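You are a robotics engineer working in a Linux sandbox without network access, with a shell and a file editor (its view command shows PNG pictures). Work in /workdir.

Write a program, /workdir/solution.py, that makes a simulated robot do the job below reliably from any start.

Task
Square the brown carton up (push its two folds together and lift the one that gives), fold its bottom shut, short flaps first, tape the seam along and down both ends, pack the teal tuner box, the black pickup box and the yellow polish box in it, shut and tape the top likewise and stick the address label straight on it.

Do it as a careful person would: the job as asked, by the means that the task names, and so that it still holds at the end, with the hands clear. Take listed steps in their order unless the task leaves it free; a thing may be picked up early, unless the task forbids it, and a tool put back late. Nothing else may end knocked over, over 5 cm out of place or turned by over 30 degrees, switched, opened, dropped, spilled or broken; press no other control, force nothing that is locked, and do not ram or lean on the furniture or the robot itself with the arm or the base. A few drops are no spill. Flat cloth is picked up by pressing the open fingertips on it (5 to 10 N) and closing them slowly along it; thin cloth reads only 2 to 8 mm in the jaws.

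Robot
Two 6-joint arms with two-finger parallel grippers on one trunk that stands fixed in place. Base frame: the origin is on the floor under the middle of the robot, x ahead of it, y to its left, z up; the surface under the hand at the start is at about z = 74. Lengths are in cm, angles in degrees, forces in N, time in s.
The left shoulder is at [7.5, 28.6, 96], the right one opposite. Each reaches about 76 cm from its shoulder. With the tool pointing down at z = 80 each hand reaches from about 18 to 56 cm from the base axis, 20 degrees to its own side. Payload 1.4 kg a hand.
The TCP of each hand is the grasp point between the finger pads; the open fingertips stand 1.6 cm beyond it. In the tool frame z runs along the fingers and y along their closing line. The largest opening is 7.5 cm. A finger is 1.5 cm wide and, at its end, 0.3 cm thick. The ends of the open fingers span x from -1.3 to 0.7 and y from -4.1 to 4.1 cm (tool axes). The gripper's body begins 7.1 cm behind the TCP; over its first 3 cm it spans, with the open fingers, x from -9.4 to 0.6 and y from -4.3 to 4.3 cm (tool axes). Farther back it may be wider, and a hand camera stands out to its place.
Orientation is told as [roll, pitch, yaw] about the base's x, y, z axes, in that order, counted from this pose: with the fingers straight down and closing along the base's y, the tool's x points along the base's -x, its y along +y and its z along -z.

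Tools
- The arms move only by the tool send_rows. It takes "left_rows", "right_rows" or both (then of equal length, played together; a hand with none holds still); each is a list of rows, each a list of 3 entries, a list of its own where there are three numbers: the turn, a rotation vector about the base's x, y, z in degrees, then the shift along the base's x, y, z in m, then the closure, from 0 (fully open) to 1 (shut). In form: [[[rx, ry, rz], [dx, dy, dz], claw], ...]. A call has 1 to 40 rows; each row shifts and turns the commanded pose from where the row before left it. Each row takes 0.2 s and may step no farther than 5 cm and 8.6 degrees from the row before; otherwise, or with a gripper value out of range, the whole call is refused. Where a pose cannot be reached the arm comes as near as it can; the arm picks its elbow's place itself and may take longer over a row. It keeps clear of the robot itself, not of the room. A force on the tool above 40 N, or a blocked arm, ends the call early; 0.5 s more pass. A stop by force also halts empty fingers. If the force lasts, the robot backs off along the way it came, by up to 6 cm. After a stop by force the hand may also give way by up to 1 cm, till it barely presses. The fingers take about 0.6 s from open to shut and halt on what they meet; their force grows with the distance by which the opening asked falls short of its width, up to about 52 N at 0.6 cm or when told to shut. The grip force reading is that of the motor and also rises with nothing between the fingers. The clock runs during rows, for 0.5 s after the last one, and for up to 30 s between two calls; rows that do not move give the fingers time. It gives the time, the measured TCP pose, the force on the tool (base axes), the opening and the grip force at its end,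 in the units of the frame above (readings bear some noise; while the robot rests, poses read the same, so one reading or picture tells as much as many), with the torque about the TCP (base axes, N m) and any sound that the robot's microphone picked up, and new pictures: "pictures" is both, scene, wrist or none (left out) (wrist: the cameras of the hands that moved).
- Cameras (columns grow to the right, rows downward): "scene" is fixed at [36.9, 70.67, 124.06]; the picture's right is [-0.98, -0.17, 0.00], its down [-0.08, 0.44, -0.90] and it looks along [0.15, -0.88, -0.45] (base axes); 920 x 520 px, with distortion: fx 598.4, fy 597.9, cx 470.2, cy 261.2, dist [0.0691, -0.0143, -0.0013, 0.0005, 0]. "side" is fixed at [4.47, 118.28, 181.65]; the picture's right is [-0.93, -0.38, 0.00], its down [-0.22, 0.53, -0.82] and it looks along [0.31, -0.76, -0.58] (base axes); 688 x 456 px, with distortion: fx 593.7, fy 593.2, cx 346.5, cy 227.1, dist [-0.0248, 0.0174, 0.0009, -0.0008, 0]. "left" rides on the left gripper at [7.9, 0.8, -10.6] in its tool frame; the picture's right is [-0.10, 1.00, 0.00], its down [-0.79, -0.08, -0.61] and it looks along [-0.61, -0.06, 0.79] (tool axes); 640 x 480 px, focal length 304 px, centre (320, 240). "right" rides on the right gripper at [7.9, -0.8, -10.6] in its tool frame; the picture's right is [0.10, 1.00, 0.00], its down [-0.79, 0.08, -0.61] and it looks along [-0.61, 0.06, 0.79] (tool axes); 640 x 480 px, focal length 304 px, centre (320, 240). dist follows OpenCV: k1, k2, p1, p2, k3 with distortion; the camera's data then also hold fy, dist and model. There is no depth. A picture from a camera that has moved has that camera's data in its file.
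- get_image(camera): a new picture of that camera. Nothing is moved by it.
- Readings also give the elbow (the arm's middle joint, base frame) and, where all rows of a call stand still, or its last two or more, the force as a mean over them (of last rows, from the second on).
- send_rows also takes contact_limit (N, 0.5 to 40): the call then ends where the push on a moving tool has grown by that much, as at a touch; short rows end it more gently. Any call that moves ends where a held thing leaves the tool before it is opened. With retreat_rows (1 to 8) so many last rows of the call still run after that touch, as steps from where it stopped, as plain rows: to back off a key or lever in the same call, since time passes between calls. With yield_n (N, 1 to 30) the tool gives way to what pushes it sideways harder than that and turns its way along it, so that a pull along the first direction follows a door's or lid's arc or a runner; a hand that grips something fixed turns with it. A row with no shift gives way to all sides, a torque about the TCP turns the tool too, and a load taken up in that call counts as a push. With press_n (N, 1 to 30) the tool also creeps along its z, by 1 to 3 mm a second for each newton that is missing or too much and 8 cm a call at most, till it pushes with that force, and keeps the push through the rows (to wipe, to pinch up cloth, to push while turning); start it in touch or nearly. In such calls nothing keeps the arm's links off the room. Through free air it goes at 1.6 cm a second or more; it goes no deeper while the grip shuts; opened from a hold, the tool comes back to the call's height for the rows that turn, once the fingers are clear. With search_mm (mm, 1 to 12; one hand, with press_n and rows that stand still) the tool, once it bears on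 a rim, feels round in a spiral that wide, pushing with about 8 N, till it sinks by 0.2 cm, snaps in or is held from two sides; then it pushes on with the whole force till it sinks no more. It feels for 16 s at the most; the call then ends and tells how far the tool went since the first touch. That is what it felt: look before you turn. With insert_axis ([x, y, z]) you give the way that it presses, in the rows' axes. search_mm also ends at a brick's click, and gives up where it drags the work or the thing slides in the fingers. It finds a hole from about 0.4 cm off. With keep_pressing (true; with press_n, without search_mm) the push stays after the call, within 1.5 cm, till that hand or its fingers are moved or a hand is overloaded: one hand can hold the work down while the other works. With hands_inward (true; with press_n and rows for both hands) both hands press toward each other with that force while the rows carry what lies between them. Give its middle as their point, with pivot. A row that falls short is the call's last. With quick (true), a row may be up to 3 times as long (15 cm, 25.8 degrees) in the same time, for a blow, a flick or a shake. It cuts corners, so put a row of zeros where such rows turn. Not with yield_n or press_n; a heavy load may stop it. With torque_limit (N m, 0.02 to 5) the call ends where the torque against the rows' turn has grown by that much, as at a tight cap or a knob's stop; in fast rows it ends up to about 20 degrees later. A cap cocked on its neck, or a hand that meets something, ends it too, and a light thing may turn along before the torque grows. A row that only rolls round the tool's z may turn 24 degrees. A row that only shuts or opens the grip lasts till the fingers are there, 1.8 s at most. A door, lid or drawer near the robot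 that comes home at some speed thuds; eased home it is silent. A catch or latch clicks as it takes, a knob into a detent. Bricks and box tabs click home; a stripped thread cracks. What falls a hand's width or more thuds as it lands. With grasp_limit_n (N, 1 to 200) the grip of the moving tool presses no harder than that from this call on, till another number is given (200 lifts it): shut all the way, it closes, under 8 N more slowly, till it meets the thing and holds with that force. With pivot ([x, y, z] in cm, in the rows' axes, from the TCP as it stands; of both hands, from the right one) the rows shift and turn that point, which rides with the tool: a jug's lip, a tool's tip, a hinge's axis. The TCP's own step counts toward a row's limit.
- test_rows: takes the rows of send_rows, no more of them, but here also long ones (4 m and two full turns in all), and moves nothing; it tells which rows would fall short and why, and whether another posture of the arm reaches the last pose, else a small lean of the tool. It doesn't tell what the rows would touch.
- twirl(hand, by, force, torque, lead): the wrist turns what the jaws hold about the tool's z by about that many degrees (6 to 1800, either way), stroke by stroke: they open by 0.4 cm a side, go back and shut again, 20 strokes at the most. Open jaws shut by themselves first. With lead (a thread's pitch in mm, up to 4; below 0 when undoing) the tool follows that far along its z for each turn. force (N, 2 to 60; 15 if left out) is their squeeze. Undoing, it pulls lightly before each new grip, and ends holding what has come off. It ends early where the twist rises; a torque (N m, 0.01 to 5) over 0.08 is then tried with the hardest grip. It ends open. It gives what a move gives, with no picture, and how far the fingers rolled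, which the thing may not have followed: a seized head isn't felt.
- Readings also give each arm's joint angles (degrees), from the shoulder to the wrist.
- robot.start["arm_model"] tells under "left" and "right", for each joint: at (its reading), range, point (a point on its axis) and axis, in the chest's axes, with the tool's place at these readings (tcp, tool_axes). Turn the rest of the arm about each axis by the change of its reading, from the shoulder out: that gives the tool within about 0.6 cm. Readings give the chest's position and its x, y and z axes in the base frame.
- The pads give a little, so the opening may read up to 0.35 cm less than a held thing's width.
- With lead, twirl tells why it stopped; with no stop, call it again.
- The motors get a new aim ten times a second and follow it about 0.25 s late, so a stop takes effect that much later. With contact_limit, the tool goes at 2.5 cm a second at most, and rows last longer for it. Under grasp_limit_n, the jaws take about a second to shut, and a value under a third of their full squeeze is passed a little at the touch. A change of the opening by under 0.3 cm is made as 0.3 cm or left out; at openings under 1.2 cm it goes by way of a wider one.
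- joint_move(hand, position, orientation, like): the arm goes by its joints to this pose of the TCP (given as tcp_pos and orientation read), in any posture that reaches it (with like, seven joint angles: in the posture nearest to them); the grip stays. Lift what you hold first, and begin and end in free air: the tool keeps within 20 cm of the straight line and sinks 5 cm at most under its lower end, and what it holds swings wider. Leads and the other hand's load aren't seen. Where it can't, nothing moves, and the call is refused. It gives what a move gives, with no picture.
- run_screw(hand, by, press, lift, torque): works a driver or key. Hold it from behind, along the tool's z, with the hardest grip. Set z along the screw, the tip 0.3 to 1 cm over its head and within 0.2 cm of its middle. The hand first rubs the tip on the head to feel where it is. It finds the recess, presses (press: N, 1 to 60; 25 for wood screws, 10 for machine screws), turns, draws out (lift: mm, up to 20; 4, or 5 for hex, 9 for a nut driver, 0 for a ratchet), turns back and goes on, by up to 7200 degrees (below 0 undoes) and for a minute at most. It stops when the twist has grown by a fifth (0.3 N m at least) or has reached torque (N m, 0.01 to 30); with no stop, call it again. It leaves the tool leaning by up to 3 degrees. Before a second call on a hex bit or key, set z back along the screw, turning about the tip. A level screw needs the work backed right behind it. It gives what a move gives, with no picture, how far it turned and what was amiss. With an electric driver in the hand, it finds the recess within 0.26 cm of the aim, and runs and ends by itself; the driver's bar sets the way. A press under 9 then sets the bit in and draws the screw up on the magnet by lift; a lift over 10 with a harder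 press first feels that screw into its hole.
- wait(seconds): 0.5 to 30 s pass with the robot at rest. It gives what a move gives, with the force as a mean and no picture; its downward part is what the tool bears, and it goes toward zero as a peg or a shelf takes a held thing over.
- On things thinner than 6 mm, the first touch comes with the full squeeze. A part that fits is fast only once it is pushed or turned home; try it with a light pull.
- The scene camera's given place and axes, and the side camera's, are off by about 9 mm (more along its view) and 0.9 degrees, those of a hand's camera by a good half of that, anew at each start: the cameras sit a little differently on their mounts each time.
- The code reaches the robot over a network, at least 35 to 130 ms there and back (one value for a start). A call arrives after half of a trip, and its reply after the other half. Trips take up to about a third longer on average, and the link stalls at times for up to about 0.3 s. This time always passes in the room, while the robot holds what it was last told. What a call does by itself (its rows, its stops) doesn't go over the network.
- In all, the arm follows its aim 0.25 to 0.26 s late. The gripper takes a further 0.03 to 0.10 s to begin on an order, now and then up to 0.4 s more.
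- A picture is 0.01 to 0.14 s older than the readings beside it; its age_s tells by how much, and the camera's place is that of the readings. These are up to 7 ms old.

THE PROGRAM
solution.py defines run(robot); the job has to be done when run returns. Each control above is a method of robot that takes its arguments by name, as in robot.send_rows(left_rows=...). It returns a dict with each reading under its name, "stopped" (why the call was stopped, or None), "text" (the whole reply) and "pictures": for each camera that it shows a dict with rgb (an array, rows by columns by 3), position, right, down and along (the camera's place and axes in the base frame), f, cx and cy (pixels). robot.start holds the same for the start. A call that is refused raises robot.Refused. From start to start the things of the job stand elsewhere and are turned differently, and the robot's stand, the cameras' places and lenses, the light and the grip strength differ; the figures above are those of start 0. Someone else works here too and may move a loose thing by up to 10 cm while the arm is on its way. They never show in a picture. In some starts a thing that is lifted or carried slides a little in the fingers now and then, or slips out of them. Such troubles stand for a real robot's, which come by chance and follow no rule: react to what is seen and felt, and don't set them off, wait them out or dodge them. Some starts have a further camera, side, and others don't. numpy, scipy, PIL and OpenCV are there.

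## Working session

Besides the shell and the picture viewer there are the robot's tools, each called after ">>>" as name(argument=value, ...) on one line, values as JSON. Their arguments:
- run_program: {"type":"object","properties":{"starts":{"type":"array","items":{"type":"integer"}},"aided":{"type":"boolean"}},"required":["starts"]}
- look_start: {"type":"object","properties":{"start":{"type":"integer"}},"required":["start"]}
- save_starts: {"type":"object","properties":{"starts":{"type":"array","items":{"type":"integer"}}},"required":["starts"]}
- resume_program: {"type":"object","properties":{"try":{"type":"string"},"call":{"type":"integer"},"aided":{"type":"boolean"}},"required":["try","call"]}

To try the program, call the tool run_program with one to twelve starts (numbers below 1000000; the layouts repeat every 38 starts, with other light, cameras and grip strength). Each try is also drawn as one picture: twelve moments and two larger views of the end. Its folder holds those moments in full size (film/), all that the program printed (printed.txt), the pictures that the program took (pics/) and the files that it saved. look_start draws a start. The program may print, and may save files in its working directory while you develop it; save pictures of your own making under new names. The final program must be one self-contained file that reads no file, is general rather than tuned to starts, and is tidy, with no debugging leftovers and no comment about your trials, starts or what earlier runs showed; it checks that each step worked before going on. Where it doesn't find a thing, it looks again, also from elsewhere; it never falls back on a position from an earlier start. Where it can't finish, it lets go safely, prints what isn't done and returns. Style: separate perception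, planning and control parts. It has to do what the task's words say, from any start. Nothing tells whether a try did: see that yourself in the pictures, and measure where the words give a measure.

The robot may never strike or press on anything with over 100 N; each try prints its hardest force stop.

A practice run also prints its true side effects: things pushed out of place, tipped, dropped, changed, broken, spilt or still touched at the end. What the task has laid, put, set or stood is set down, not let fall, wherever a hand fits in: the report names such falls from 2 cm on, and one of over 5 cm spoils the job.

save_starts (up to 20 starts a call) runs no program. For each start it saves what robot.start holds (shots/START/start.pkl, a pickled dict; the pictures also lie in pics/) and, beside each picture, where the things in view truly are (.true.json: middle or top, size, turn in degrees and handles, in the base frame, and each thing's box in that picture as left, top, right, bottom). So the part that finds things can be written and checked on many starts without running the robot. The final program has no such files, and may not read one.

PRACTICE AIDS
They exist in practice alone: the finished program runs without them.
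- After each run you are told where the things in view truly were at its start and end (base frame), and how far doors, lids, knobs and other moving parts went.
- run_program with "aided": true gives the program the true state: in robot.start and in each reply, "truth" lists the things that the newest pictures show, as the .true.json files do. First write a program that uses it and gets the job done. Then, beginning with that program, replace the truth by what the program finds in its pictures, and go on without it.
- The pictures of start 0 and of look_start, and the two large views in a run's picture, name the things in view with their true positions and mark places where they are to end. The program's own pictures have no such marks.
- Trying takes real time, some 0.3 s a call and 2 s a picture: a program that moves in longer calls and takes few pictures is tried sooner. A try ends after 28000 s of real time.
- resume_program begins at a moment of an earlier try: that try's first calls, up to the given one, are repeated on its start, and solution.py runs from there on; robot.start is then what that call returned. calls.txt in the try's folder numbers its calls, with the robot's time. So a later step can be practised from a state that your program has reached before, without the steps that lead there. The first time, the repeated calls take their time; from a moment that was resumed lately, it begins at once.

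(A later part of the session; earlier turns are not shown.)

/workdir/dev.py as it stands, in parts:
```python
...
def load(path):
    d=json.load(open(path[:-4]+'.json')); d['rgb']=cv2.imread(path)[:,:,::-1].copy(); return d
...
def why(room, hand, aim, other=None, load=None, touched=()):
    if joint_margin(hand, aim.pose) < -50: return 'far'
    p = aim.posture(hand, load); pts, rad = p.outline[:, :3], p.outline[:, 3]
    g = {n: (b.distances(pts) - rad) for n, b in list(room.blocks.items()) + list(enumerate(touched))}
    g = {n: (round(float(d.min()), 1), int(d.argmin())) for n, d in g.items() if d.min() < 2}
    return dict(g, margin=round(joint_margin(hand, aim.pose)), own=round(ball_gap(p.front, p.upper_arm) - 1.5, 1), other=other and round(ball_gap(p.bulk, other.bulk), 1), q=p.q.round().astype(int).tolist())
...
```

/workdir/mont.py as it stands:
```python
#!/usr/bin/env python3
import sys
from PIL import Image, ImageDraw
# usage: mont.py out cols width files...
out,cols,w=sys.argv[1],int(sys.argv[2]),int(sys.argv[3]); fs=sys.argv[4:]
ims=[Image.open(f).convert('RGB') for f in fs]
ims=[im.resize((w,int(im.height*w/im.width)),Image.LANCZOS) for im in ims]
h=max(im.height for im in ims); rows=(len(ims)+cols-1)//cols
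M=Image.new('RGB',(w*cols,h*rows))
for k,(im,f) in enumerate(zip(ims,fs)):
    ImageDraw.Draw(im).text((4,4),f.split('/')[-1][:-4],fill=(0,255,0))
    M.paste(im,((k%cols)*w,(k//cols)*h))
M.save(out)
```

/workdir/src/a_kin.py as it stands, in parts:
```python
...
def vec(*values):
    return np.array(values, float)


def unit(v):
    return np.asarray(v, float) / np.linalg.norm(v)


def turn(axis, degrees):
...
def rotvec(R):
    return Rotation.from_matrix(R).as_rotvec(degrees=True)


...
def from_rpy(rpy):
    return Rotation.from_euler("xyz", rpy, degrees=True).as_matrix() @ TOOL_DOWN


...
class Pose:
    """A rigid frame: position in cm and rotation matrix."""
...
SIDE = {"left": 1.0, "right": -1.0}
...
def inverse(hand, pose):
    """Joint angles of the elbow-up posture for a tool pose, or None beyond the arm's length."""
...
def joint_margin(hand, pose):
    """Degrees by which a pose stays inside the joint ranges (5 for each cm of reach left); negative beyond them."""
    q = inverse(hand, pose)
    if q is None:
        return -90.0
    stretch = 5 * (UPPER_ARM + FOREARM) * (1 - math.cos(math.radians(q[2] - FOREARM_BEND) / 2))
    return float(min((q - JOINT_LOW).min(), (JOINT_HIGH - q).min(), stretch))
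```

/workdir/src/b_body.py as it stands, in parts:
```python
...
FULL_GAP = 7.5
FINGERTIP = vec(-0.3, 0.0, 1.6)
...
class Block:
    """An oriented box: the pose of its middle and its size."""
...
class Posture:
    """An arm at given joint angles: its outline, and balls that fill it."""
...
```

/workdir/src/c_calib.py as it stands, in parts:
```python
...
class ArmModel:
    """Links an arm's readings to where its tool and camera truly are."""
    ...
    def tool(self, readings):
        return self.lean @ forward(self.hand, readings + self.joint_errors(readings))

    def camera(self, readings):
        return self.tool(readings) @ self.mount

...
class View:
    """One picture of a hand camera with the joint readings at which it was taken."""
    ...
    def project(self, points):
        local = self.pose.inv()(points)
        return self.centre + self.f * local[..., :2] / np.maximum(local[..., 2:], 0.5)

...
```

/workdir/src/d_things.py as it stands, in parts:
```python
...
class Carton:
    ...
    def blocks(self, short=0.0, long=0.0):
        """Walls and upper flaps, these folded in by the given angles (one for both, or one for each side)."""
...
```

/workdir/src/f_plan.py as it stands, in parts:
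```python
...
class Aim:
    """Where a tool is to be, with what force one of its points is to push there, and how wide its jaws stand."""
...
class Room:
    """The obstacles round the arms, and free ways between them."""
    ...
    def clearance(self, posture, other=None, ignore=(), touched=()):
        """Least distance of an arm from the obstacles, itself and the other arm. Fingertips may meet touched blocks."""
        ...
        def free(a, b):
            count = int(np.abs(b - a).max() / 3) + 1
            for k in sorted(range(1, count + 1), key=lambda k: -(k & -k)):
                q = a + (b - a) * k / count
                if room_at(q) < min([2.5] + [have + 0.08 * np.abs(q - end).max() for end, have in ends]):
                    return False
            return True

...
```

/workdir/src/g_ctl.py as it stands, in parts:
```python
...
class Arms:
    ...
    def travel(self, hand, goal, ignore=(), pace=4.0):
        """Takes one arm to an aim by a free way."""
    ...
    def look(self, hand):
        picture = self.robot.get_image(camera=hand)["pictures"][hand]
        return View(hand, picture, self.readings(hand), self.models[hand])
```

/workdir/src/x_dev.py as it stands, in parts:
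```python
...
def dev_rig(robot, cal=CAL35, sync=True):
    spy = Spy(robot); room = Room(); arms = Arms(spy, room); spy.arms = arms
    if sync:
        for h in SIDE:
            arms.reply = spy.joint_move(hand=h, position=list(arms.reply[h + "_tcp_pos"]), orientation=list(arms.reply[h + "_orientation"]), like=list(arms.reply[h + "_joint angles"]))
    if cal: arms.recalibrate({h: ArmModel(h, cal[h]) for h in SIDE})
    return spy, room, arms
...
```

```bash
cd /workdir && cat exp/e32.py; ls -la --time-style=full-iso runs/048_start12/ runs/048_start35/ | head -40; ls -la --time-style=full-iso runs/048_start12/pics runs/048_start35/pics | grep png | awk '{print $7,$9}' | sed -n '1p;5p;20p;21p;25p;40p'; cat runs/048_start35/calls.txt | tail -3; cd runs/048_start35/pics; python ../../../mont.py /workdir/pics/m.png 4 400 $(ls *.png | tail -16)
```

```text
PARK = Pose((37, 27, 76.9), turn(Z, 47)) @ Pose(-ROLL)
def run(robot):
    spy, room, arms = dev_rig(robot); blocks35(room); eyes = TrueEyes(spy, arms)
    arms.opening["left"] = 0; arms.recalibrate(arms.models)
    arms.load["left"] = gun_load(TAPING_GRASP); arms.weight["left"] = (3.0, TAPING_GRASP.inv()(0.5, -1, 0))
    K = eyes.carton(above=5.5); spy.state("right")
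    for n in BOXES:
        if n in spy.truth: eyes.box(n)
    log(list(room.blocks))
    H, T = Handling(arms, eyes), Taping(arms, eyes)
    T.lay_down(PARK); spy.state("left", gun=True)
    H.clamp(turn_over_lines(K.pose, Pose((42, 2, 0), turn(Z, 37))))
    K = eyes.carton()
    arms.travel("left", REST["left"]); arms.travel("right", REST["right"]); spy.state("right"); spy.state("left")
    for n in BOXES: eyes.box(n)
    for n in BOXES: H.pack(K, n)
    eyes.carton()
runs/048_start12/:
total 2224
drwxr-xr-x  4 agent agent    4096 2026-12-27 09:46:24.372613097 +0000 .
drwxr-xr-x 70 agent agent    4096 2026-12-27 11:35:50.412318223 +0000 ..
-rw-r--r--  1 agent agent    2644 1970-01-01 00:00:00.000000000 +0000 calls.txt
drwxr-xr-x  2 agent agent    4096 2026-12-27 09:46:24.364613097 +0000 film
-rw-r--r--  1 agent agent 1491459 1970-01-01 00:00:00.000000000 +0000 film.png
-rw-r--r--  1 agent agent   65473 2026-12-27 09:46:10.867704546 +0000 fric.pkl
-rw-r--r--  1 agent agent   17361 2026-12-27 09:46:10.858199290 +0000 log.txt
drwxr-xr-x  2 agent agent    4096 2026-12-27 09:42:11.019212523 +0000 pics
-rw-r--r--  1 agent agent       0 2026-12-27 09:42:10.984044461 +0000 printed.txt
-rw-r--r--  1 agent agent  628406 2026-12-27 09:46:10.858199290 +0000 replies.pkl
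-rw-r--r--  1 agent agent   41427 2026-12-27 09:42:10.669027085 +0000 solution.py

runs/048_start35/:
total 2232
drwxr-xr-x  4 agent agent    4096 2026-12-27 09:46:03.528614033 +0000 .
drwxr-xr-x 70 agent agent    4096 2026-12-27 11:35:50.412318223 +0000 ..
-rw-r--r--  1 agent agent    2639 1970-01-01 00:00:00.000000000 +0000 calls.txt
drwxr-xr-x  2 agent agent    4096 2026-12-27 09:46:03.516614034 +0000 film
-rw-r--r--  1 agent agent 1504839 1970-01-01 00:00:00.000000000 +0000 film.png
-rw-r--r--  1 agent agent   65473 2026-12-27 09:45:50.292614627 +0000 fric.pkl
-rw-r--r--  1 agent agent   17347 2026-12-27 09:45:50.288614628 +0000 log.txt
drwxr-xr-x  2 agent agent    4096 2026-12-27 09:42:11.196553856 +0000 pics
-rw-r--r--  1 agent agent       0 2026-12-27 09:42:11.140624469 +0000 printed.txt
-rw-r--r--  1 agent agent  624028 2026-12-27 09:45:50.286547623 +0000 replies.pkl
-rw-r--r--  1 agent agent   41427 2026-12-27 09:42:10.849303640 +0000 solution.py
00:00:00.000000000 000_left.png
00:00:00.000000000 000_left.png
131 201.6 s send_rows
132 202.5 s send_rows
133 204.1 s send_rows
```

View /workdir/pics/m.png

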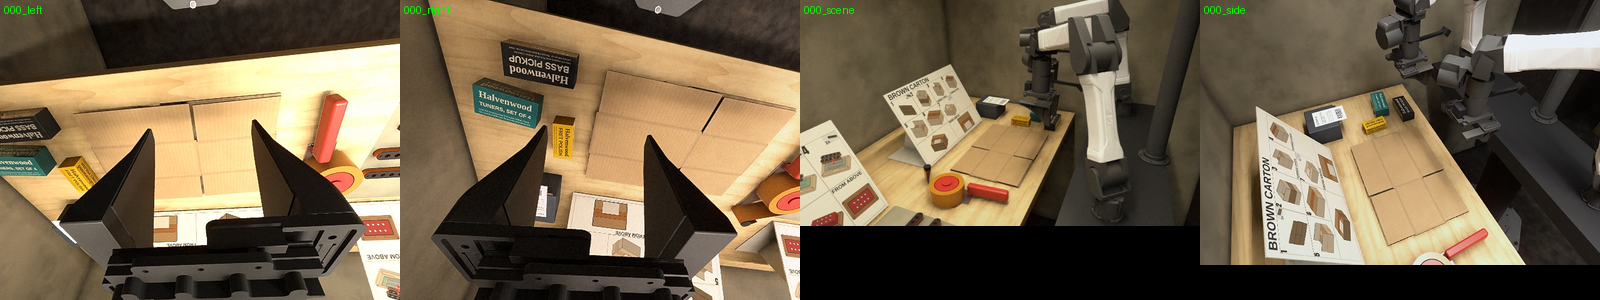

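```bash
cd /workdir; cat exp/e18.py; ls runs/030_start35 /tmp/*.py; cd runs/030_start35/pics; ls *.png | wc -l;  python ../../../mont.py /workdir/pics/m.png 6 280 $(ls *.png | tail -36)
```

```text
def run(robot):
    g = Rig(robot)
    rng = np.random.default_rng(1)
    shelf = Block(Pose((0, 0, 86)), (40, 120, 14))
    park = {h: Pose((30, 38 * SIDE[h], 100), TOOL_DOWN) for h in SIDE}
    g.move(**park, joint=True)
    data = []
    def safe(h, P):
        if joint_margin(h, P) < 6: return False
        pts = hand_points(h, P, 7.5); q = inverse(h, P); s, e, *_ = arm_points(h, q)
        cam = P(8.3, 0, -11)
        if min(np.linalg.norm(cam - (s + (e - s) * t)) for t in np.linspace(-0.2, 1, 8)) < 9: return False
        return pts[:, 2].min() > 83.5 and shelf.distance(pts) > 0 and (pts[:, 0] - 0.4 * (pts[:, 2] - 74)).max() < 56 and np.abs(pts[:, 1]).max() < 48 and (pts[:, 1] * SIDE[h]).min() > -22
    for h in SIDE:
        n = 0
        while n < 36:
            p = vec(rng.uniform(30, 55), SIDE[h] * rng.uniform(-10, 32), rng.uniform(85, 100))
            R = turn(Z, rng.uniform(-100, 100)) @ turn(Y, -rng.uniform(-5, 75)) @ turn(X, rng.uniform(-40, 40)) @ TOOL_DOWN
            P = Pose(p, R); C = P @ CAMERA_IN_TOOL[h]
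            d = C.R @ unit(vec(0, -0.4, 1))
            if d[2] > -0.55: continue
            hit = C.p + d * (74 - C.p[2]) / d[2]
            if not (35 < hit[0] < 65 and abs(hit[1]) < 35): continue
            if not safe(h, P): continue
            qa, qb = inverse(h, g.cmd[h]), inverse(h, P)
            if not all(safe(h, forward(h, qa + (qb - qa) * t)) for t in np.linspace(0.1, 0.9, 9)): continue
            r = g.move(**{h: P}, joint=True, step=4, ang=8, pictures="wrist"); n += 1
            d = r["pictures"][h]
            data.append(dict(hand=h, pic=d, q=g.q(h), pose=(g.pose(h).p, g.pose(h).R), qprev=qa, force=r[h + "_force"], torque=r[h + "_wrist_torque"], truth=r.get("truth")))
        g.move(**{h: park[h]}, joint=True)
    pickle.dump(data, open("calib.pkl", "wb"))
/tmp/a.py
/tmp/ba.py
/tmp/c1.py
/tmp/cal.py
/tmp/cal2.py
/tmp/cal3.py
/tmp/clamp.py
/tmp/fit.py
/tmp/fr.py
/tmp/lag.py
/tmp/lay.py
/tmp/mk.py
/tmp/model.py
/tmp/p1.py
/tmp/p10.py
/tmp/p11.py
/tmp/p2.py
/tmp/p3.py
/tmp/p4.py
/tmp/p5.py
/tmp/p6.py
/tmp/p7.py
/tmp/p8.py
/tmp/p9.py
/tmp/prof.py
/tmp/s.py
/tmp/scan1.py
/tmp/scan2.py
/tmp/scan3.py
/tmp/sfm.py
/tmp/t.py
/tmp/t2.py
/tmp/t3.py
/tmp/top.py
/tmp/v.py
/tmp/w.py

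runs/030_start35:
ba.pkl
calib.pkl
calls.txt
edges.pkl
film
film.png
full.pkl
log.txt
pics
printed.txt
solution.py
tracks.pkl
76
```

View /workdir/pics/m.png

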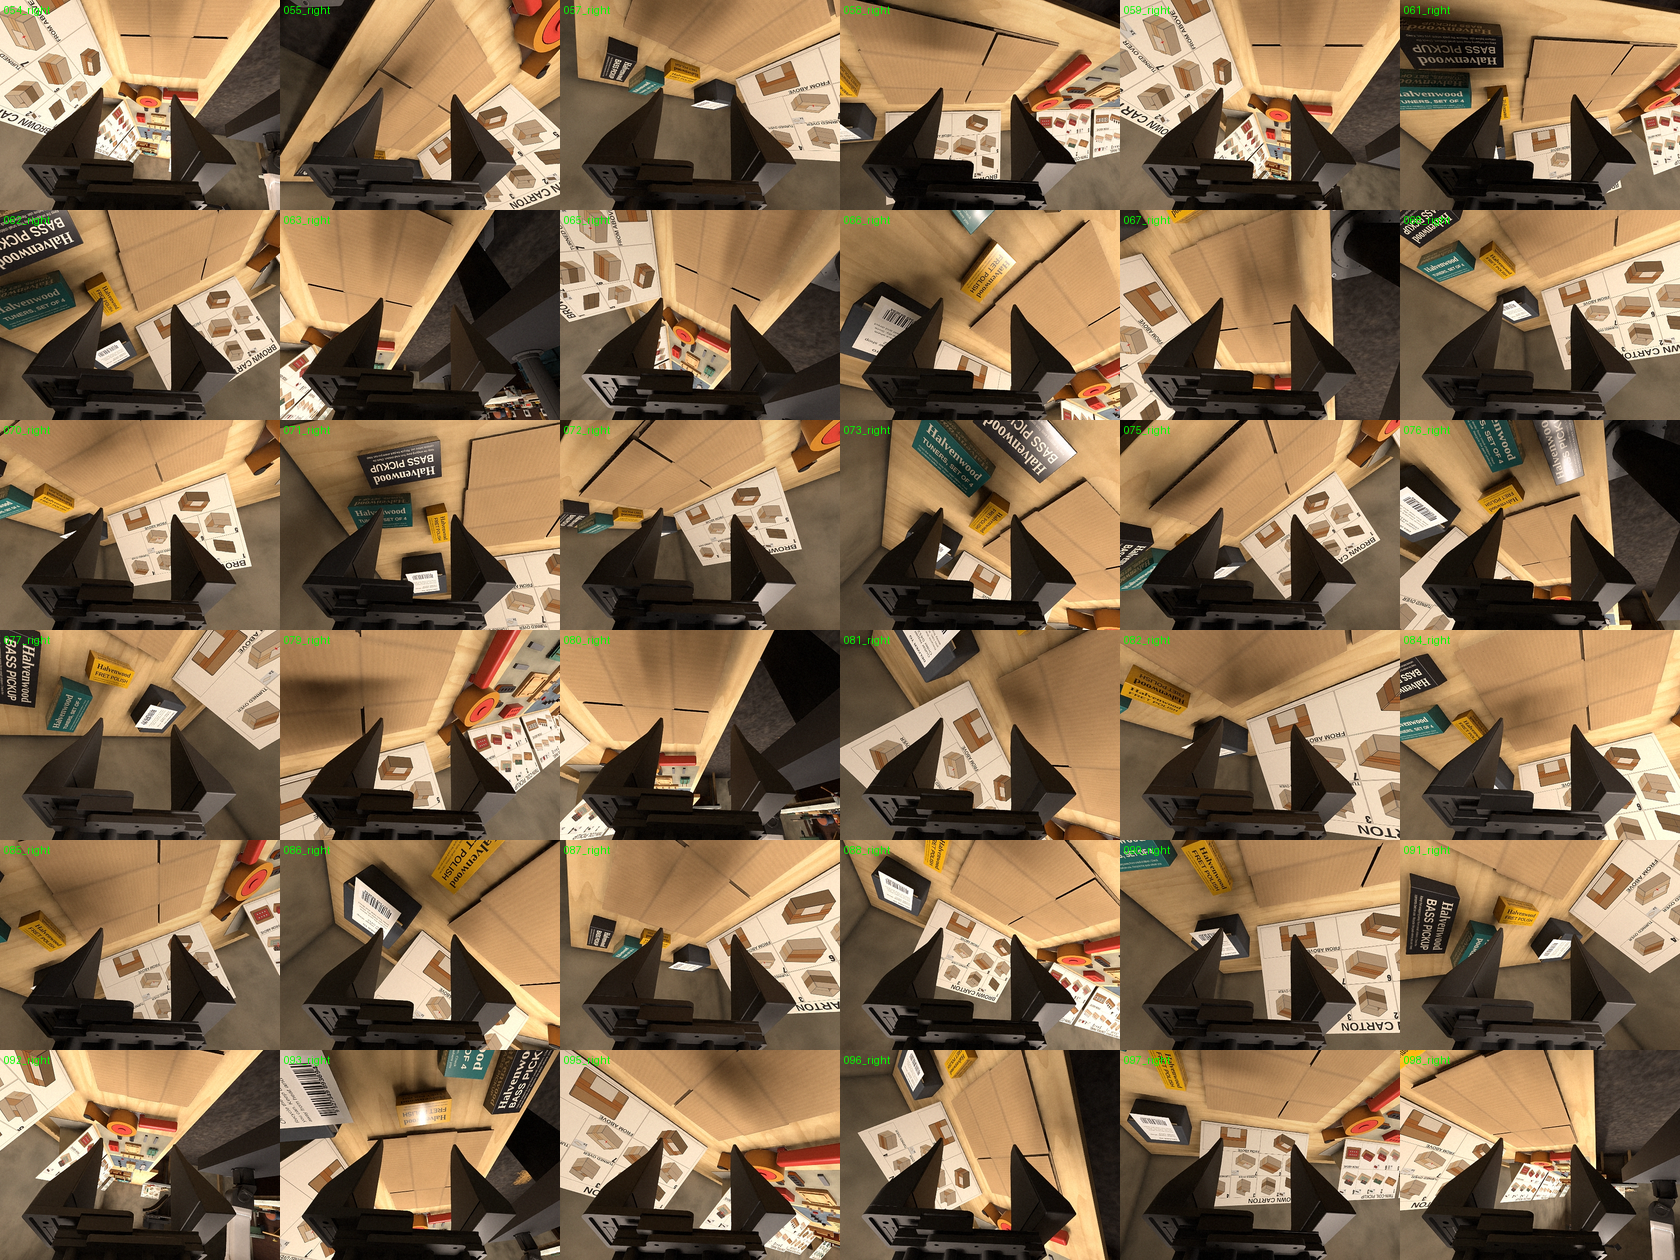

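```bash
cd /workdir && cat > /tmp/design.py <<'E'
exec(open('/workdir/dev.py').read())
rng=np.random.default_rng(3)
room=Room()
room.blocks["things"]=Block(Pose((60,0,78)),(200,200,10))
room.blocks["leaflet"]=Block(Pose((50,0,74),turn(Y,24))@Pose((10,0,14)),(20,200,30))
room.blocks["wall"]=Block(Pose((50,-62,100)),(200,40,200))
room.blocks["wall2"]=Block(Pose((50,62,100)),(200,40,200))
def pose(v,h):
    x,y,z,r,p,w=v; s=-SIDE[h]
    return Pose((x,s*y,z),from_rpy((s*r,p,s*w)))
park={h:Posture(h,inverse(h,pose((26,-32,104,0,0,0),h)),7.5) for h in SIDE}
G=np.array([(x,y,75) for x in range(16,78,3) for y in range(-52,12,3)],float)
pic=dict(rgb=np.zeros((480,640,3),np.uint8),f=304,cx=320,cy=240)
def jac(h,P,cam):
    q=inverse(h,P); f=(lambda m:m.camera(q)) if cam else (lambda m:m.tool(q)@Pose(FINGERTIP)); n=f(ArmModel(h)); J=np.zeros((6,17))
    for k in range(14):
        m=f(ArmModel(h,np.eye(14)[k]*.1)); J[:,k]=10*np.r_[m.p-n.p,rotvec(m.R@n.R.T)]
    J[0,14]=J[1,15]=1; J[:3,16]=np.radians(np.cross(Z,n.p-vec(45,0,74))); J[5,16]=1
    return J
C=[]
while len(C)<900:
    v=(rng.integers(14,28)*2,rng.integers(-17,6)*2,rng.integers(44,56)*2,rng.integers(-8,9)*5,-rng.integers(-3,11)*5,rng.integers(-18,19)*5)
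    P=pose(v,'right')
    if joint_margin('right',P)<10: continue
    V=View('right',pic,inverse('right',P),ArmModel('right')); d=V.pose.R@unit(vec(0,-.36,1))
    if d[2]>-0.72: continue
    hit=V.pose.p+d*(74-V.pose.p[2])/d[2]
    if not(32<hit[0]<64 and -36<hit[1]<10): continue
    if room.clearance(Posture('right',inverse('right',P),7.5),park['left'])<3: continue
    uv=V.project(G); ok=(uv>5).all(1)&(uv<(635,475)).all(1); uv=np.clip(uv,0,(639,479)).astype(int)
    dist=np.linalg.norm(G-V.pose.p,axis=1); res=(V.pose.p[2]-75)/dist**2*304
    C.append((v,jac('right',P,1)/vec(.08,.08,.08,.12,.12,.12)[:,None],(ok&(V.free[uv[:,1],uv[:,0]]>0))*np.clip(res/5,0,1),hit))
W=[]
while len(W)<40:
    P=Pose((rng.uniform(28,55),rng.uniform(-35,5),rng.uniform(76,98)),from_rpy((rng.uniform(-50,50),-rng.uniform(0,60),rng.uniform(-90,90))))
    if joint_margin('right',P)>5: W.append(jac('right',P,0)[:3])
W=np.vstack(W); WW=W.T@W/40
P0=np.diag(np.r_[ArmModel.SPREAD,10,10,10]**-2.)
def cost(S):
    e=np.sqrt(np.trace(np.linalg.solve(P0+sum(C[k][1].T@C[k][1] for k in S),WW))); cov=sum(C[k][2] for k in S)
    return e+0.6*np.mean(np.exp(-cov/1.5)),e,np.percentile(cov,[2,10,50])
S=list(range(10))
print(cost(S))
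for it in range(4):
    for i in range(len(S)): S[i]=min(range(len(C)),key=lambda k:cost(S[:i]+[k]+S[i+1:])[0])
    print(cost(S))
Q={k:inverse('right',pose(C[k][0],'right')) for k in S}; q=park['right'].q
best=min((sum(np.abs(a-b).max() for a,b in zip([q]+[Q[k] for k in o],[Q[k] for k in o]+[q])),list(o)) for o in (rng.permutation(S) for _ in range(60000)))
print(best[0]); print([tuple(int(a) for a in C[k][0]) for k in best[1]])
for k in best[1]: print(C[k][0],C[k][3],Q[k].round())
E
python /tmp/design.py; python - <<'E'
import pickle
for i in range(0,38,4):
    r=pickle.load(open(f'/workdir/shots/{i}/start.pkl','rb')); print(i,r['left_tcp_pos'],r['right_tcp_pos'],list(r['pictures']),r['pictures']['left']['f'],r['pictures']['left']['cx'], r['left_finger_gap'])
E
```

```text
(np.float64(0.25943712510371614), np.float64(0.123293756045193), array([0.  , 0.87, 3.06]))
(np.float64(0.14697988607955575), np.float64(0.08825642006197403), array([1.38, 2.39, 3.91]))
(np.float64(0.14560301290134686), np.float64(0.09118852288027761), array([1.62, 2.52, 4.  ]))
(np.float64(0.14560301290134686), np.float64(0.09118852288027761), array([1.62, 2.52, 4.  ]))
(np.float64(0.14560301290134686), np.float64(0.09118852288027761), array([1.62, 2.52, 4.  ]))
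550.3137021597526
[(34, -30, 100, -10, -5, 40), (48, -12, 98, 10, -25, 60), (36, -28, 104, -30, 15, 70), (28, -6, 90, -30, -15, 80), (36, -24, 90, 30, 15, -90), (28, -8, 96, 10, -20, -55), (34, 0, 108, 20, 10, -65), (32, -2, 96, 10, -20, -55), (32, -28, 106, 20, 0, -90), (38, -20, 110, 25, 5, -65)]
(np.int64(34), np.int64(-30), np.int64(100), np.int64(-10), np.int64(-5), np.int64(40)) [ 41.02 -29.14  74.  ] [  8.   1.  99.  70.  96. -32.]
(np.int64(48), np.int64(-12), np.int64(98), np.int64(10), np.int64(-25), np.int64(60)) [50.9   4.34 74.  ] [ 18.  41.  50.  78.  66. -42.]
(np.int64(36), np.int64(-28), np.int64(104), np.int64(-30), np.int64(15), np.int64(70)) [ 50.02 -35.    74.  ] [ 26.  -2. 102.  68. 121. -51.]
(np.int64(28), np.int64(-6), np.int64(90), np.int64(-30), np.int64(-15), np.int64(80)) [37.91 -2.24 74.  ] [ 62.   3. 125.  28. 114. -19.]
(np.int64(36), np.int64(-24), np.int64(90), np.int64(30), np.int64(15), np.int64(-90)) [ 44.79 -21.3   74.  ] [ -5. -13. 146.  17.  74.  93.]
(np.int64(28), np.int64(-8), np.int64(96), np.int64(10), np.int64(-20), np.int64(-55)) [ 38.08 -15.07  74.  ] [ 49.   2. 107.  66. 112. 101.]
(np.int64(34), np.int64(0), np.int64(108), np.int64(20), np.int64(10), np.int64(-65)) [45.52  3.96 74.  ] [ 39.  10.  76.  72.  86. 107.]
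(np.int64(32), np.int64(-2), np.int64(96), np.int64(10), np.int64(-20), np.int64(-55)) [42.02 -9.06 74.  ] [ 50.  17.  88.  69. 112. 103.]
(np.int64(32), np.int64(-28), np.int64(106), np.int64(20), np.int64(0), np.int64(-90)) [ 43.67 -34.46  74.  ] [ -7. -18. 104.  74.  88.  84.]
(np.int64(38), np.int64(-20), np.int64(110), np.int64(25), np.int64(5), np.int64(-65)) [ 55.09 -17.42  74.  ] [ 4. -0. 83. 75. 77. 72.]
0 [26.34, 7.0, 100.68] [30.74, -24.84, 100.88] ['scene', 'right', 'left', 'side'] 303.5 320.0 7.5
4 [27.23, 1.25, 98.25] [37.58, -30.13, 95.57] ['scene', 'right', 'left', 'side'] 303.5 320.0 7.51
8 [27.43, -0.16, 95.59] [26.55, -37.84, 95.56] ['scene', 'right', 'left', 'side'] 303.5 320.0 7.51
12 [27.41, -0.81, 98.19] [28.21, -27.61, 100.59] ['scene', 'right', 'left', 'side'] 303.5 320.0 7.49
16 [27.41, -0.28, 95.57] [28.28, -27.46, 99.32] ['scene', 'right', 'left', 'side'] 303.5 320.0 7.5
20 [26.7, 5.8, 100.11] [32.23, -22.84, 95.55] ['scene', 'right', 'left', 'side'] 303.5 320.0 7.5
24 [27.01, 3.9, 95.62] [33.65, -20.7, 95.58] ['scene', 'right', 'left', 'side'] 303.5 320.0 7.51
28 [27.3, 2.52, 97.58] [33.23, -33.9, 99.86] ['scene', 'right', 'left', 'side'] 303.5 320.0 7.5
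32 [26.98, 4.83, 95.55] [32.84, -21.92, 99.36] ['scene', 'right', 'left', 'side'] 303.5 320.0 7.49
36 [27.37, 1.47, 95.59] [31.96, -23.2, 102.83] ['scene', 'right', 'left', 'side'] 303.5 320.0 7.5
```

```bash
cd /workdir && df -h /workdir | tail -1; free -g | head -2; cat b.sh; cat > exp/e38.py <<'E'
SURVEY = ((34, -30, 100, -10, -5, 40), (36, -28, 104, -30, 15, 70), (48, -12, 98, 10, -25, 60), (28, -6, 90, -30, -15, 80),
          (42, -4, 96, 0, -45, 15), (44, -26, 98, 0, -35, -10), (34, -12, 106, 0, -5, 0), (32, -2, 96, 10, -20, -55), (34, 0, 108, 20, 10, -65),
          (36, -24, 90, 30, 15, -90), (32, -28, 106, 20, 0, -90), (42, -22, 108, 10, -15, -40))
def mirrored(hand, x, y, z, roll, pitch, yaw):
    s = -SIDE[hand]
    return Aim(Pose((x, s * y, z), from_rpy((s * roll, pitch, s * yaw))), gap=FULL_GAP)
def run(robot):
    global FRAME
    FRAME = Pose()
    spy, room, arms = dev_rig(robot, None, False)
    room.blocks["things"]=Block(Pose((60,0,78)),(200,200,10))
    room.blocks["leaflet"]=Block(Pose((50,0,74),turn(Y,24))@Pose((10,0,14)),(20,200,30))
    room.blocks["wall"]=Block(Pose((50,-62,100)),(200,40,200))
    data = []
    for hand in SIDE: arms.travel(hand, mirrored(hand, 26, -32, 104, 0, 0, 0))
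    for hand in SIDE:
        for spot in SURVEY:
            arms.travel(hand, mirrored(hand, *spot)); v = arms.look(hand); data.append((hand, v.readings, v.f, v.centre))
        arms.travel(hand, mirrored(hand, 26, -32, 104, 0, 0, 0))
    pickle.dump((data, spy.truth), open("survey.pkl", "wb"))
E
./b.sh exp/e38.py && python mock.py shots/4/start.pkl && cat /tmp/mock/log.txt | head -40; python - <<'E'
exec(open('/workdir/dev.py').read())
room=Room()
room.blocks["things"]=Block(Pose((60,0,78)),(200,200,10))
room.blocks["leaflet"]=Block(Pose((50,0,74),turn(Y,24))@Pose((10,0,14)),(20,200,30))
room.blocks["wall"]=Block(Pose((50,-62,100)),(200,40,200))
exec(open('/workdir/exp/e38.py').read())
for s in SURVEY: print(s,why(room,'right',mirrored('right',*s)))
E
```

```text
/dev/vda        252G  2.9G   79G   4% /
               total        used        free      shared  buff/cache   available
Mem:               3           0           3           0           0           3
#!/bin/bash
cd /workdir; ./build.sh src/a_kin.py src/b_body.py src/c_calib.py src/d_things.py src/f_plan.py src/f2_*.py src/g_ctl.py src/h_*.py src/x_dev.py "$@"
(34, -30, 100, -10, -5, 40) {'margin': 18, 'own': 10.5, 'other': None, 'q': [8, 1, 99, 70, 96, -32]}
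(36, -28, 104, -30, 15, 70) {'margin': 20, 'own': 14.1, 'other': None, 'q': [26, -2, 102, 68, 121, -51]}
(48, -12, 98, 10, -25, 60) {'margin': 10, 'own': 15.4, 'other': None, 'q': [18, 41, 50, 78, 66, -42]}
(28, -6, 90, -30, -15, 80) {'margin': 50, 'own': 11.0, 'other': None, 'q': [62, 3, 125, 28, 114, -19]}
(42, -4, 96, 0, -45, 15) {'margin': 67, 'own': 21.4, 'other': None, 'q': [41, 11, 106, 21, 108, 19]}
(44, -26, 98, 0, -35, -10) {'margin': 50, 'own': 15.8, 'other': None, 'q': [9, 3, 106, 38, 101, 16]}
(34, -12, 106, 0, -5, 0) {'margin': -7, 'own': 7.8, 'other': None, 'q': [30, 22, 58, 95, 93, 30]}
(32, -2, 96, 10, -20, -55) {'margin': 15, 'own': 19.0, 'other': None, 'q': [50, 17, 88, 69, 112, 103]}
(34, 0, 108, 20, 10, -65) {'margin': 11, 'own': 19.3, 'other': None, 'q': [39, 10, 76, 72, 86, 107]}
(36, -24, 90, 30, 15, -90) {'margin': 25, 'own': 12.6, 'other': None, 'q': [-5, -13, 146, 17, 74, 93]}
(32, -28, 106, 20, 0, -90) {'margin': 14, 'own': 14.0, 'other': None, 'q': [-7, -18, 104, 74, 88, 84]}
(42, -22, 108, 10, -15, -40) {'margin': 4, 'own': 13.8, 'other': None, 'q': [10, 17, 62, 84, 95, 48]}Traceback (most recent call last):
  File "/workdir/mock.py", line 36, in <module>
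    t = time.time(); R = Robot(); G['run'](R); print('mock ok; robot time', round(R.r['t'] - r['t']), 'cpu', round(time.time() - t))
                                  ~~~~~~~~^^^
  File "/workdir/solution.py", line 1389, in run
    for hand in SIDE: arms.travel(hand, mirrored(hand, 26, -32, 104, 0, 0, 0))
                      ~~~~~~~~~~~^^^^^^^^^^^^^^^^^^^^^^^^^^^^^^^^^^^^^^^^^^^^^
  File "/workdir/solution.py", line 1054, in travel
    raise Trouble(f"a place is out of the {hand} arm's reach")
<run_path>.Trouble: a place is out of the left arm's reach
```

```bash
cd /workdir; sed -i 's/26, -32, 104, 0, 0, 0/30, -32, 104, 0, -20, 0/g; s/(34, -12, 106, 0, -5, 0)/(34, -12, 104, 0, -18, 0)/; s/(42, -22, 108, 10, -15, -40)/(42, -22, 106, 10, -20, -40)/' exp/e38.py && ./b.sh exp/e38.py && python mock.py shots/4/start.pkl && cat /tmp/mock/log.txt | cut -c1-70 | head -16; python mock.py shots/21/start.pkl
```

```text
mock ok; robot time 64 cpu 1
#1 t3 l tip [ 30.9   31.96 102.67] [ -0. -20.  -0.] F [-0.  1.  1.] ga
#2 t4 r tip [ 30.9  -31.96 102.67] [  0. -20.   0.] F [ 0. -0. -0.] ga
#3 t6 l tip [34.68 29.95 98.52] [ 10.  -5. -40.] F [-0.  1.  1.] gap 7
#5 t8 l tip [ 36.8   28.32 102.74] [ 30.  15. -70.] F [-0.  1.  1.] ga
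#7 t11 l tip [48.04 11.02 96.74] [-11. -25. -59.] F [-0.  1.  1.] gap 
#9 t14 l tip [28.93  5.42 88.88] [ 30. -16. -80.] F [-0.  1.  1.] gap 
#11 t16 l tip [43.36  3.48 95.19] [ -1. -45. -14.] F [-0.  1.  1.] gap
#13 t18 l tip [45.01 26.17 96.98] [  0. -35.  10.] F [-0.  1.  1.] gap
#15 t20 l tip [ 34.57  11.93 102.58] [ -0. -18.   0.] F [-0.  1.  1.] 
#17 t23 l tip [32.78  2.44 94.62] [-10. -20.  55.] F [-0.  1.  1.] gap
#19 t25 l tip [ 34.34  -0.14 106.63] [-20.  10.  65.] F [-0.  1.  1.] 
#21 t27 l tip [36.85 23.87 88.73] [-31.  15.  90.] F [-0.  1.  1.] gap
#23 t30 l tip [ 32.35  28.38 104.55] [-20.  -0.  90.] F [-0.  1.  1.] 
#25 t32 l tip [ 42.65  22.37 104.62] [ -9. -20.  40.] F [-0.  1.  1.] 
#27 t34 l tip [ 30.9   31.96 102.67] [ -0. -20.  -0.] F [-0.  1.  1.] 
#28 t36 r tip [ 34.68 -29.95  98.52] [-10.  -5.  40.] F [ 0. -0. -0.] 
mock ok; robot time 64 cpu 1
```

>>> run_program(starts=[1,3,8,12,14,21,23,28,29,33,34,37], aided=true)

```text
start 1: the program ran to its end; ended at 66 s after 52 calls; force stops 0; side effects: none; picture: runs/069_start1/film.png
truly, at the start (base frame, cm): brown carton middle [39.7, -1.7, 74.2], turned -67.0 degrees; teal tuner box middle [42.8, -36.3, 76.0], turned -71.0 degrees; brown carton inside top [35.6, -3.5, 82.3], turned -67.0 degrees; black pickup box middle [30.3, -32.9, 75.7], turned -91.0 degrees; yellow polish box middle [30.7, -45.0, 75.7], turned 21.0 degrees; address label middle [54.8, -39.2, 81.5], turned -70.0 degrees; brown carton left bottom flap middle [30.5, -2.4, 74.8], turned to 0.0 degrees (shut 90.0, open 0.0); brown carton front bottom flap middle [31.3, -5.3, 74.2], turned to 0.0 degrees (shut 90.0, open 0.0); brown carton left wall middle [38.6, 1.0, 74.8], turned to 2.0 degrees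 (shut 90.0, open 0.0); brown carton back bottom flap middle [37.5, -20.0, 75.1], turned to 0.0 degrees (shut 90.0, open 0.0); brown carton left top flap middle [46.6, 4.4, 74.8], turned to 0.0 degrees (shut 90.0, open 0.0); brown carton front top flap middle [48.2, 1.8, 74.2], turned to 0.0 degrees (shut 90.0, open 0.0); brown carton back wall middle [45.9, -16.5, 75.1], turned to 178.0 degrees (shut 90.0, open 0.0); red tape gun middle [42.0, 22.4, 76.9], turned 10.0 degrees; brown carton back top flap middle [54.4, -12.9, 75.1], turned to 0.0 degrees (shut 90.0, open 0.0); brown carton right top flap middle [55.2, -15.9, 74.5], turned to -0.0 degrees (shut 90.0, open 0.0)
truly, at the end (base frame, cm): brown carton middle [39.7, -1.7, 74.2], turned -67.0 degrees; teal tuner box middle [42.8, -36.3, 76.0], turned -71.0 degrees; brown carton inside top [35.6, -3.5, 82.3], turned -67.0 degrees; black pickup box middle [30.3, -32.9, 75.7], turned -91.0 degrees; yellow polish box middle [30.7, -45.0, 75.7], turned 21.0 degrees; address label middle [54.8, -39.2, 81.5], turned -70.0 degrees; grey bar magnet middle [37.5, 38.5, 74.4], turned -90.0 degrees; red tape gun middle [42.0, 22.4, 76.9], turned 10.0 degrees; brown carton back bottom flap middle [37.5, -20.0, 75.1], turned to 0.0 degrees (shut 90.0, open 0.0); wound coil middle [44.0, 38.0, 74.7], turned -90.0 degrees; wound coil middle [50.0, 38.0, 74.7], turned -90.0 degrees; green pickup base middle [31.3, 54.5, 76.2], turned -90.0 degrees; brown carton back wall middle [45.9, -16.5, 75.1], turned to 178.0 degrees (shut 90.0, open 0.0); label feeder middle [57.2, -38.3, 77.7], turned -70.0 degrees; brown carton front bottom flap middle [31.3, -5.3, 74.2], turned to 0.0 degrees (shut 90.0, open 0.0); brown carton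 left bottom flap middle [30.5, -2.4, 74.8], turned to 0.0 degrees (shut 90.0, open 0.0)
truly, parts that move: brown carton left bottom flap turns from 90 (shut) to 0 (open) degrees: 0 at the start, 0 to 0 on the way, 0 at the end; brown carton front bottom flap turns from 90 (shut) to 0 (open) degrees: 0 at the start, 0 to 0 on the way, 0 at the end; brown carton left wall turns from 90 (shut) to 0 (open) degrees: 2 at the start, 2 to 2 on the way, 2 at the end; brown carton back bottom flap turns from 90 (shut) to 0 (open) degrees: 0 at the start, 0 to 0 on the way, 0 at the end; brown carton left top flap turns from 90 (shut) to 0 (open) degrees: 0 at the start, 0 to 0 on the way, 0 at the end; brown carton front top flap turns from 90 (shut) to 0 (open) degrees: 0 at the start, 0 to 0 on the way, 0 at the end; brown carton back wall turns from 90 (shut) to 0 (open) degrees: 178 at the start, 178 to 178 on the way, 178 at the end; brown carton back top flap turns from 90 (shut) to 0 (open) degrees: 0 at the start, 0 to 0 on the way, 0 at the end

start 3: the program ran to its end; ended at 69 s after 52 calls; force stops 0; side effects: none; picture: runs/069_start3/film.png
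truly, at the start (base frame, cm): brown carton middle [54.1, 8.7, 74.2], turned -106.0 degrees; teal tuner box middle [48.1, -24.9, 76.0], turned -80.0 degrees; brown carton inside top [49.8, 9.9, 82.3], turned -106.0 degrees; black pickup box middle [39.2, -25.2, 75.7], turned -81.0 degrees; yellow polish box middle [40.2, -35.7, 75.7], turned -173.0 degrees; address label middle [59.9, -34.5, 81.5], turned -70.0 degrees; brown carton back bottom flap middle [40.8, -4.1, 75.1], turned to 0.0 degrees (shut 90.0, open 0.0); brown carton right bottom flap middle [40.3, -7.1, 74.5], turned to -0.0 degrees (shut 90.0, open 0.0); brown carton front bottom flap middle [45.3, 11.3, 74.2], turned to 0.0 degrees (shut 90.0, open 0.0); brown carton left bottom flap middle [46.5, 14.0, 74.8], turned to 0.0 degrees (shut 90.0, open 0.0); brown carton back wall middle [49.5, -6.7, 75.1], turned to 178.0 degrees (shut 90.0, open 0.0); brown carton left wall middle [54.9, 11.6, 74.8], turned to 2.0 degrees (shut 90.0, open 0.0); brown carton back top flap middle [58.3, -9.3, 75.1], turned to 0.0 degrees (shut 90.0, open 0.0); brown carton front top flap middle [62.8, 6.1, 74.2], turned to 0.0 degrees (shut 90.0, open 0.0); brown carton left top flap middle [63.3, 9.1, 74.8], turned to 0.0 degrees (shut 90.0, open 0.0); label feeder middle [62.4, -33.6, 77.7], turned -70.0 degrees
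truly, at the end (base frame, cm): brown carton middle [54.1, 8.7, 74.2], turned -106.0 degrees; teal tuner box middle [48.1, -24.9, 76.0], turned -80.0 degrees; brown carton inside top [49.8, 9.9, 82.3], turned -106.0 degrees; black pickup box middle [39.2, -25.2, 75.7], turned -81.0 degrees; yellow polish box middle [40.2, -35.7, 75.7], turned -173.0 degrees; address label middle [59.9, -34.5, 81.5], turned -70.0 degrees; grey bar magnet middle [42.5, 48.5, 74.4], turned -90.0 degrees; red tape gun middle [53.5, 34.4, 76.9], turned 0.0 degrees; grey bar magnet middle [47.5, 48.5, 74.4], turned -90.0 degrees; brown carton left bottom flap middle [46.5, 14.0, 74.8], turned to 0.0 degrees (shut 90.0, open 0.0); brown carton front bottom flap middle [45.3, 11.3, 74.2], turned to 0.0 degrees (shut 90.0, open 0.0); brown carton right bottom flap middle [40.3, -7.1, 74.5], turned to -0.0 degrees (shut 90.0, open 0.0); wound coil middle [54.0, 48.0, 74.7], turned -90.0 degrees; brown carton right wall middle [48.7, -9.6, 74.5], turned to 2.0 degrees (shut 90.0, open 0.0); brown carton back bottom flap middle [40.8, -4.1, 75.1], turned to 0.0 degrees (shut 90.0, open 0.0); label feeder middle [62.4, -33.6, 77.7], turned -70.0 degrees
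truly, parts that move: brown carton back bottom flap turns from 90 (shut) to 0 (open) degrees: 0 at the start, 0 to 0 on the way, 0 at the end; brown carton right bottom flap turns from 90 (shut) to 0 (open) degrees: -0 at the start, -0 to -0 on the way, -0 at the end; brown carton front bottom flap turns from 90 (shut) to 0 (open) degrees: 0 at the start, 0 to 0 on the way, 0 at the end; brown carton left bottom flap turns from 90 (shut) to 0 (open) degrees: 0 at the start, 0 to 0 on the way, 0 at the end; brown carton back wall turns from 90 (shut) to 0 (open) degrees: 178 at the start, 178 to 178 on the way, 178 at the end; brown carton left wall turns from 90 (shut) to 0 (open) degrees: 2 at the start, 2 to 2 on the way, 2 at the end; brown carton back top flap turns from 90 (shut) to 0 (open) degrees: 0 at the start, 0 to 0 on the way, 0 at the end; brown carton front top flap turns from 90 (shut) to 0 (open) degrees: 0 at the start, 0 to 0 on the way, 0 at the end

start 8: the program ran to its end; ended at 67 s after 52 calls; force stops 0; side effects: none; picture: runs/069_start8/film.png
truly, at the start (base frame, cm): brown carton middle [49.7, -3.9, 74.2], turned -108.0 degrees; teal tuner box middle [37.9, -33.4, 76.0], turned -3.0 degrees; brown carton inside top [45.5, -2.6, 82.3], turned -108.0 degrees; black pickup box middle [27.1, -44.4, 75.7], turned 103.0 degrees; yellow polish box middle [38.7, -45.1, 75.7], turned 85.0 degrees; address label middle [58.9, -41.1, 81.5], turned -77.0 degrees; brown carton front bottom flap middle [41.1, -1.1, 74.2], turned to 0.0 degrees (shut 90.0, open 0.0); brown carton left bottom flap middle [42.4, 1.6, 74.8], turned to 0.0 degrees (shut 90.0, open 0.0); brown carton back bottom flap middle [36.1,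 -16.3, 75.1], turned to 0.0 degrees (shut 90.0, open 0.0); brown carton right bottom flap middle [35.5, -19.3, 74.5], turned to -0.0 degrees (shut 90.0, open 0.0); brown carton left wall middle [50.7, -1.1, 74.8], turned to 2.0 degrees (shut 90.0, open 0.0); brown carton right wall middle [43.8, -22.0, 74.5], turned to 2.0 degrees (shut 90.0, open 0.0); brown carton back wall middle [44.8, -19.1, 75.1], turned to 178.0 degrees (shut 90.0, open 0.0); red tape gun middle [44.4, 21.1, 76.9], turned 3.0 degrees; brown carton right top flap middle [52.2, -24.7, 74.5], turned to -0.0 degrees (shut 90.0, open 0.0); brown carton back top flap middle [53.5, -22.0, 75.1], turned to 0.0 degrees (shut 90.0, open 0.0)
truly, at the end (base frame, cm): brown carton middle [49.7, -3.9, 74.2], turned -108.0 degrees; teal tuner box middle [37.9, -33.4, 76.0], turned -3.0 degrees; brown carton inside top [45.5, -2.6, 82.3], turned -108.0 degrees; black pickup box middle [27.1, -44.4, 75.7], turned 103.0 degrees; yellow polish box middle [38.7, -45.1, 75.7], turned 85.0 degrees; address label middle [58.9, -41.1, 81.5], turned -77.0 degrees; grey bar magnet middle [32.5, 38.5, 74.4], turned -90.0 degrees; grey bar magnet middle [37.5, 38.5, 74.4], turned -90.0 degrees; wound coil middle [44.0, 38.0, 74.7], turned -90.0 degrees; brown carton right bottom flap middle [35.5, -19.3, 74.5], turned to -0.0 degrees (shut 90.0, open 0.0); red tape gun middle [44.4, 21.1, 76.9], turned 3.0 degrees; brown carton back bottom flap middle [36.1, -16.3, 75.1], turned to 0.0 degrees (shut 90.0, open 0.0); brown carton right wall middle [43.8, -22.0, 74.5], turned to 2.0 degrees (shut 90.0, open 0.0); brown carton back wall middle [44.8, -19.1, 75.1], turned to 178.0 degrees (shut 90.0, open 0.0); wound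 coil middle [50.0, 38.0, 74.7], turned -90.0 degrees; green pickup base middle [31.3, 54.5, 76.2], turned -90.0 degrees
truly, parts that move: brown carton front bottom flap turns from 90 (shut) to 0 (open) degrees: 0 at the start, 0 to 0 on the way, 0 at the end; brown carton left bottom flap turns from 90 (shut) to 0 (open) degrees: 0 at the start, 0 to 0 on the way, 0 at the end; brown carton back bottom flap turns from 90 (shut) to 0 (open) degrees: 0 at the start, 0 to 0 on the way, 0 at the end; brown carton right bottom flap turns from 90 (shut) to 0 (open) degrees: -0 at the start, -0 to -0 on the way, -0 at the end; brown carton left wall turns from 90 (shut) to 0 (open) degrees: 2 at the start, 2 to 2 on the way, 2 at the end; brown carton right wall turns from 90 (shut) to 0 (open) degrees: 2 at the start, 2 to 2 on the way, 2 at the end; brown carton back wall turns from 90 (shut) to 0 (open) degrees: 178 at the start, 178 to 178 on the way, 178 at the end; brown carton right top flap turns from 90 (shut) to 0 (open) degrees: -0 at the start, -0 to -0 on the way, -0 at the end

start 12: the program ran to its end; ended at 70 s after 52 calls; force stops 0; side effects: none; picture: runs/069_start12/film.png
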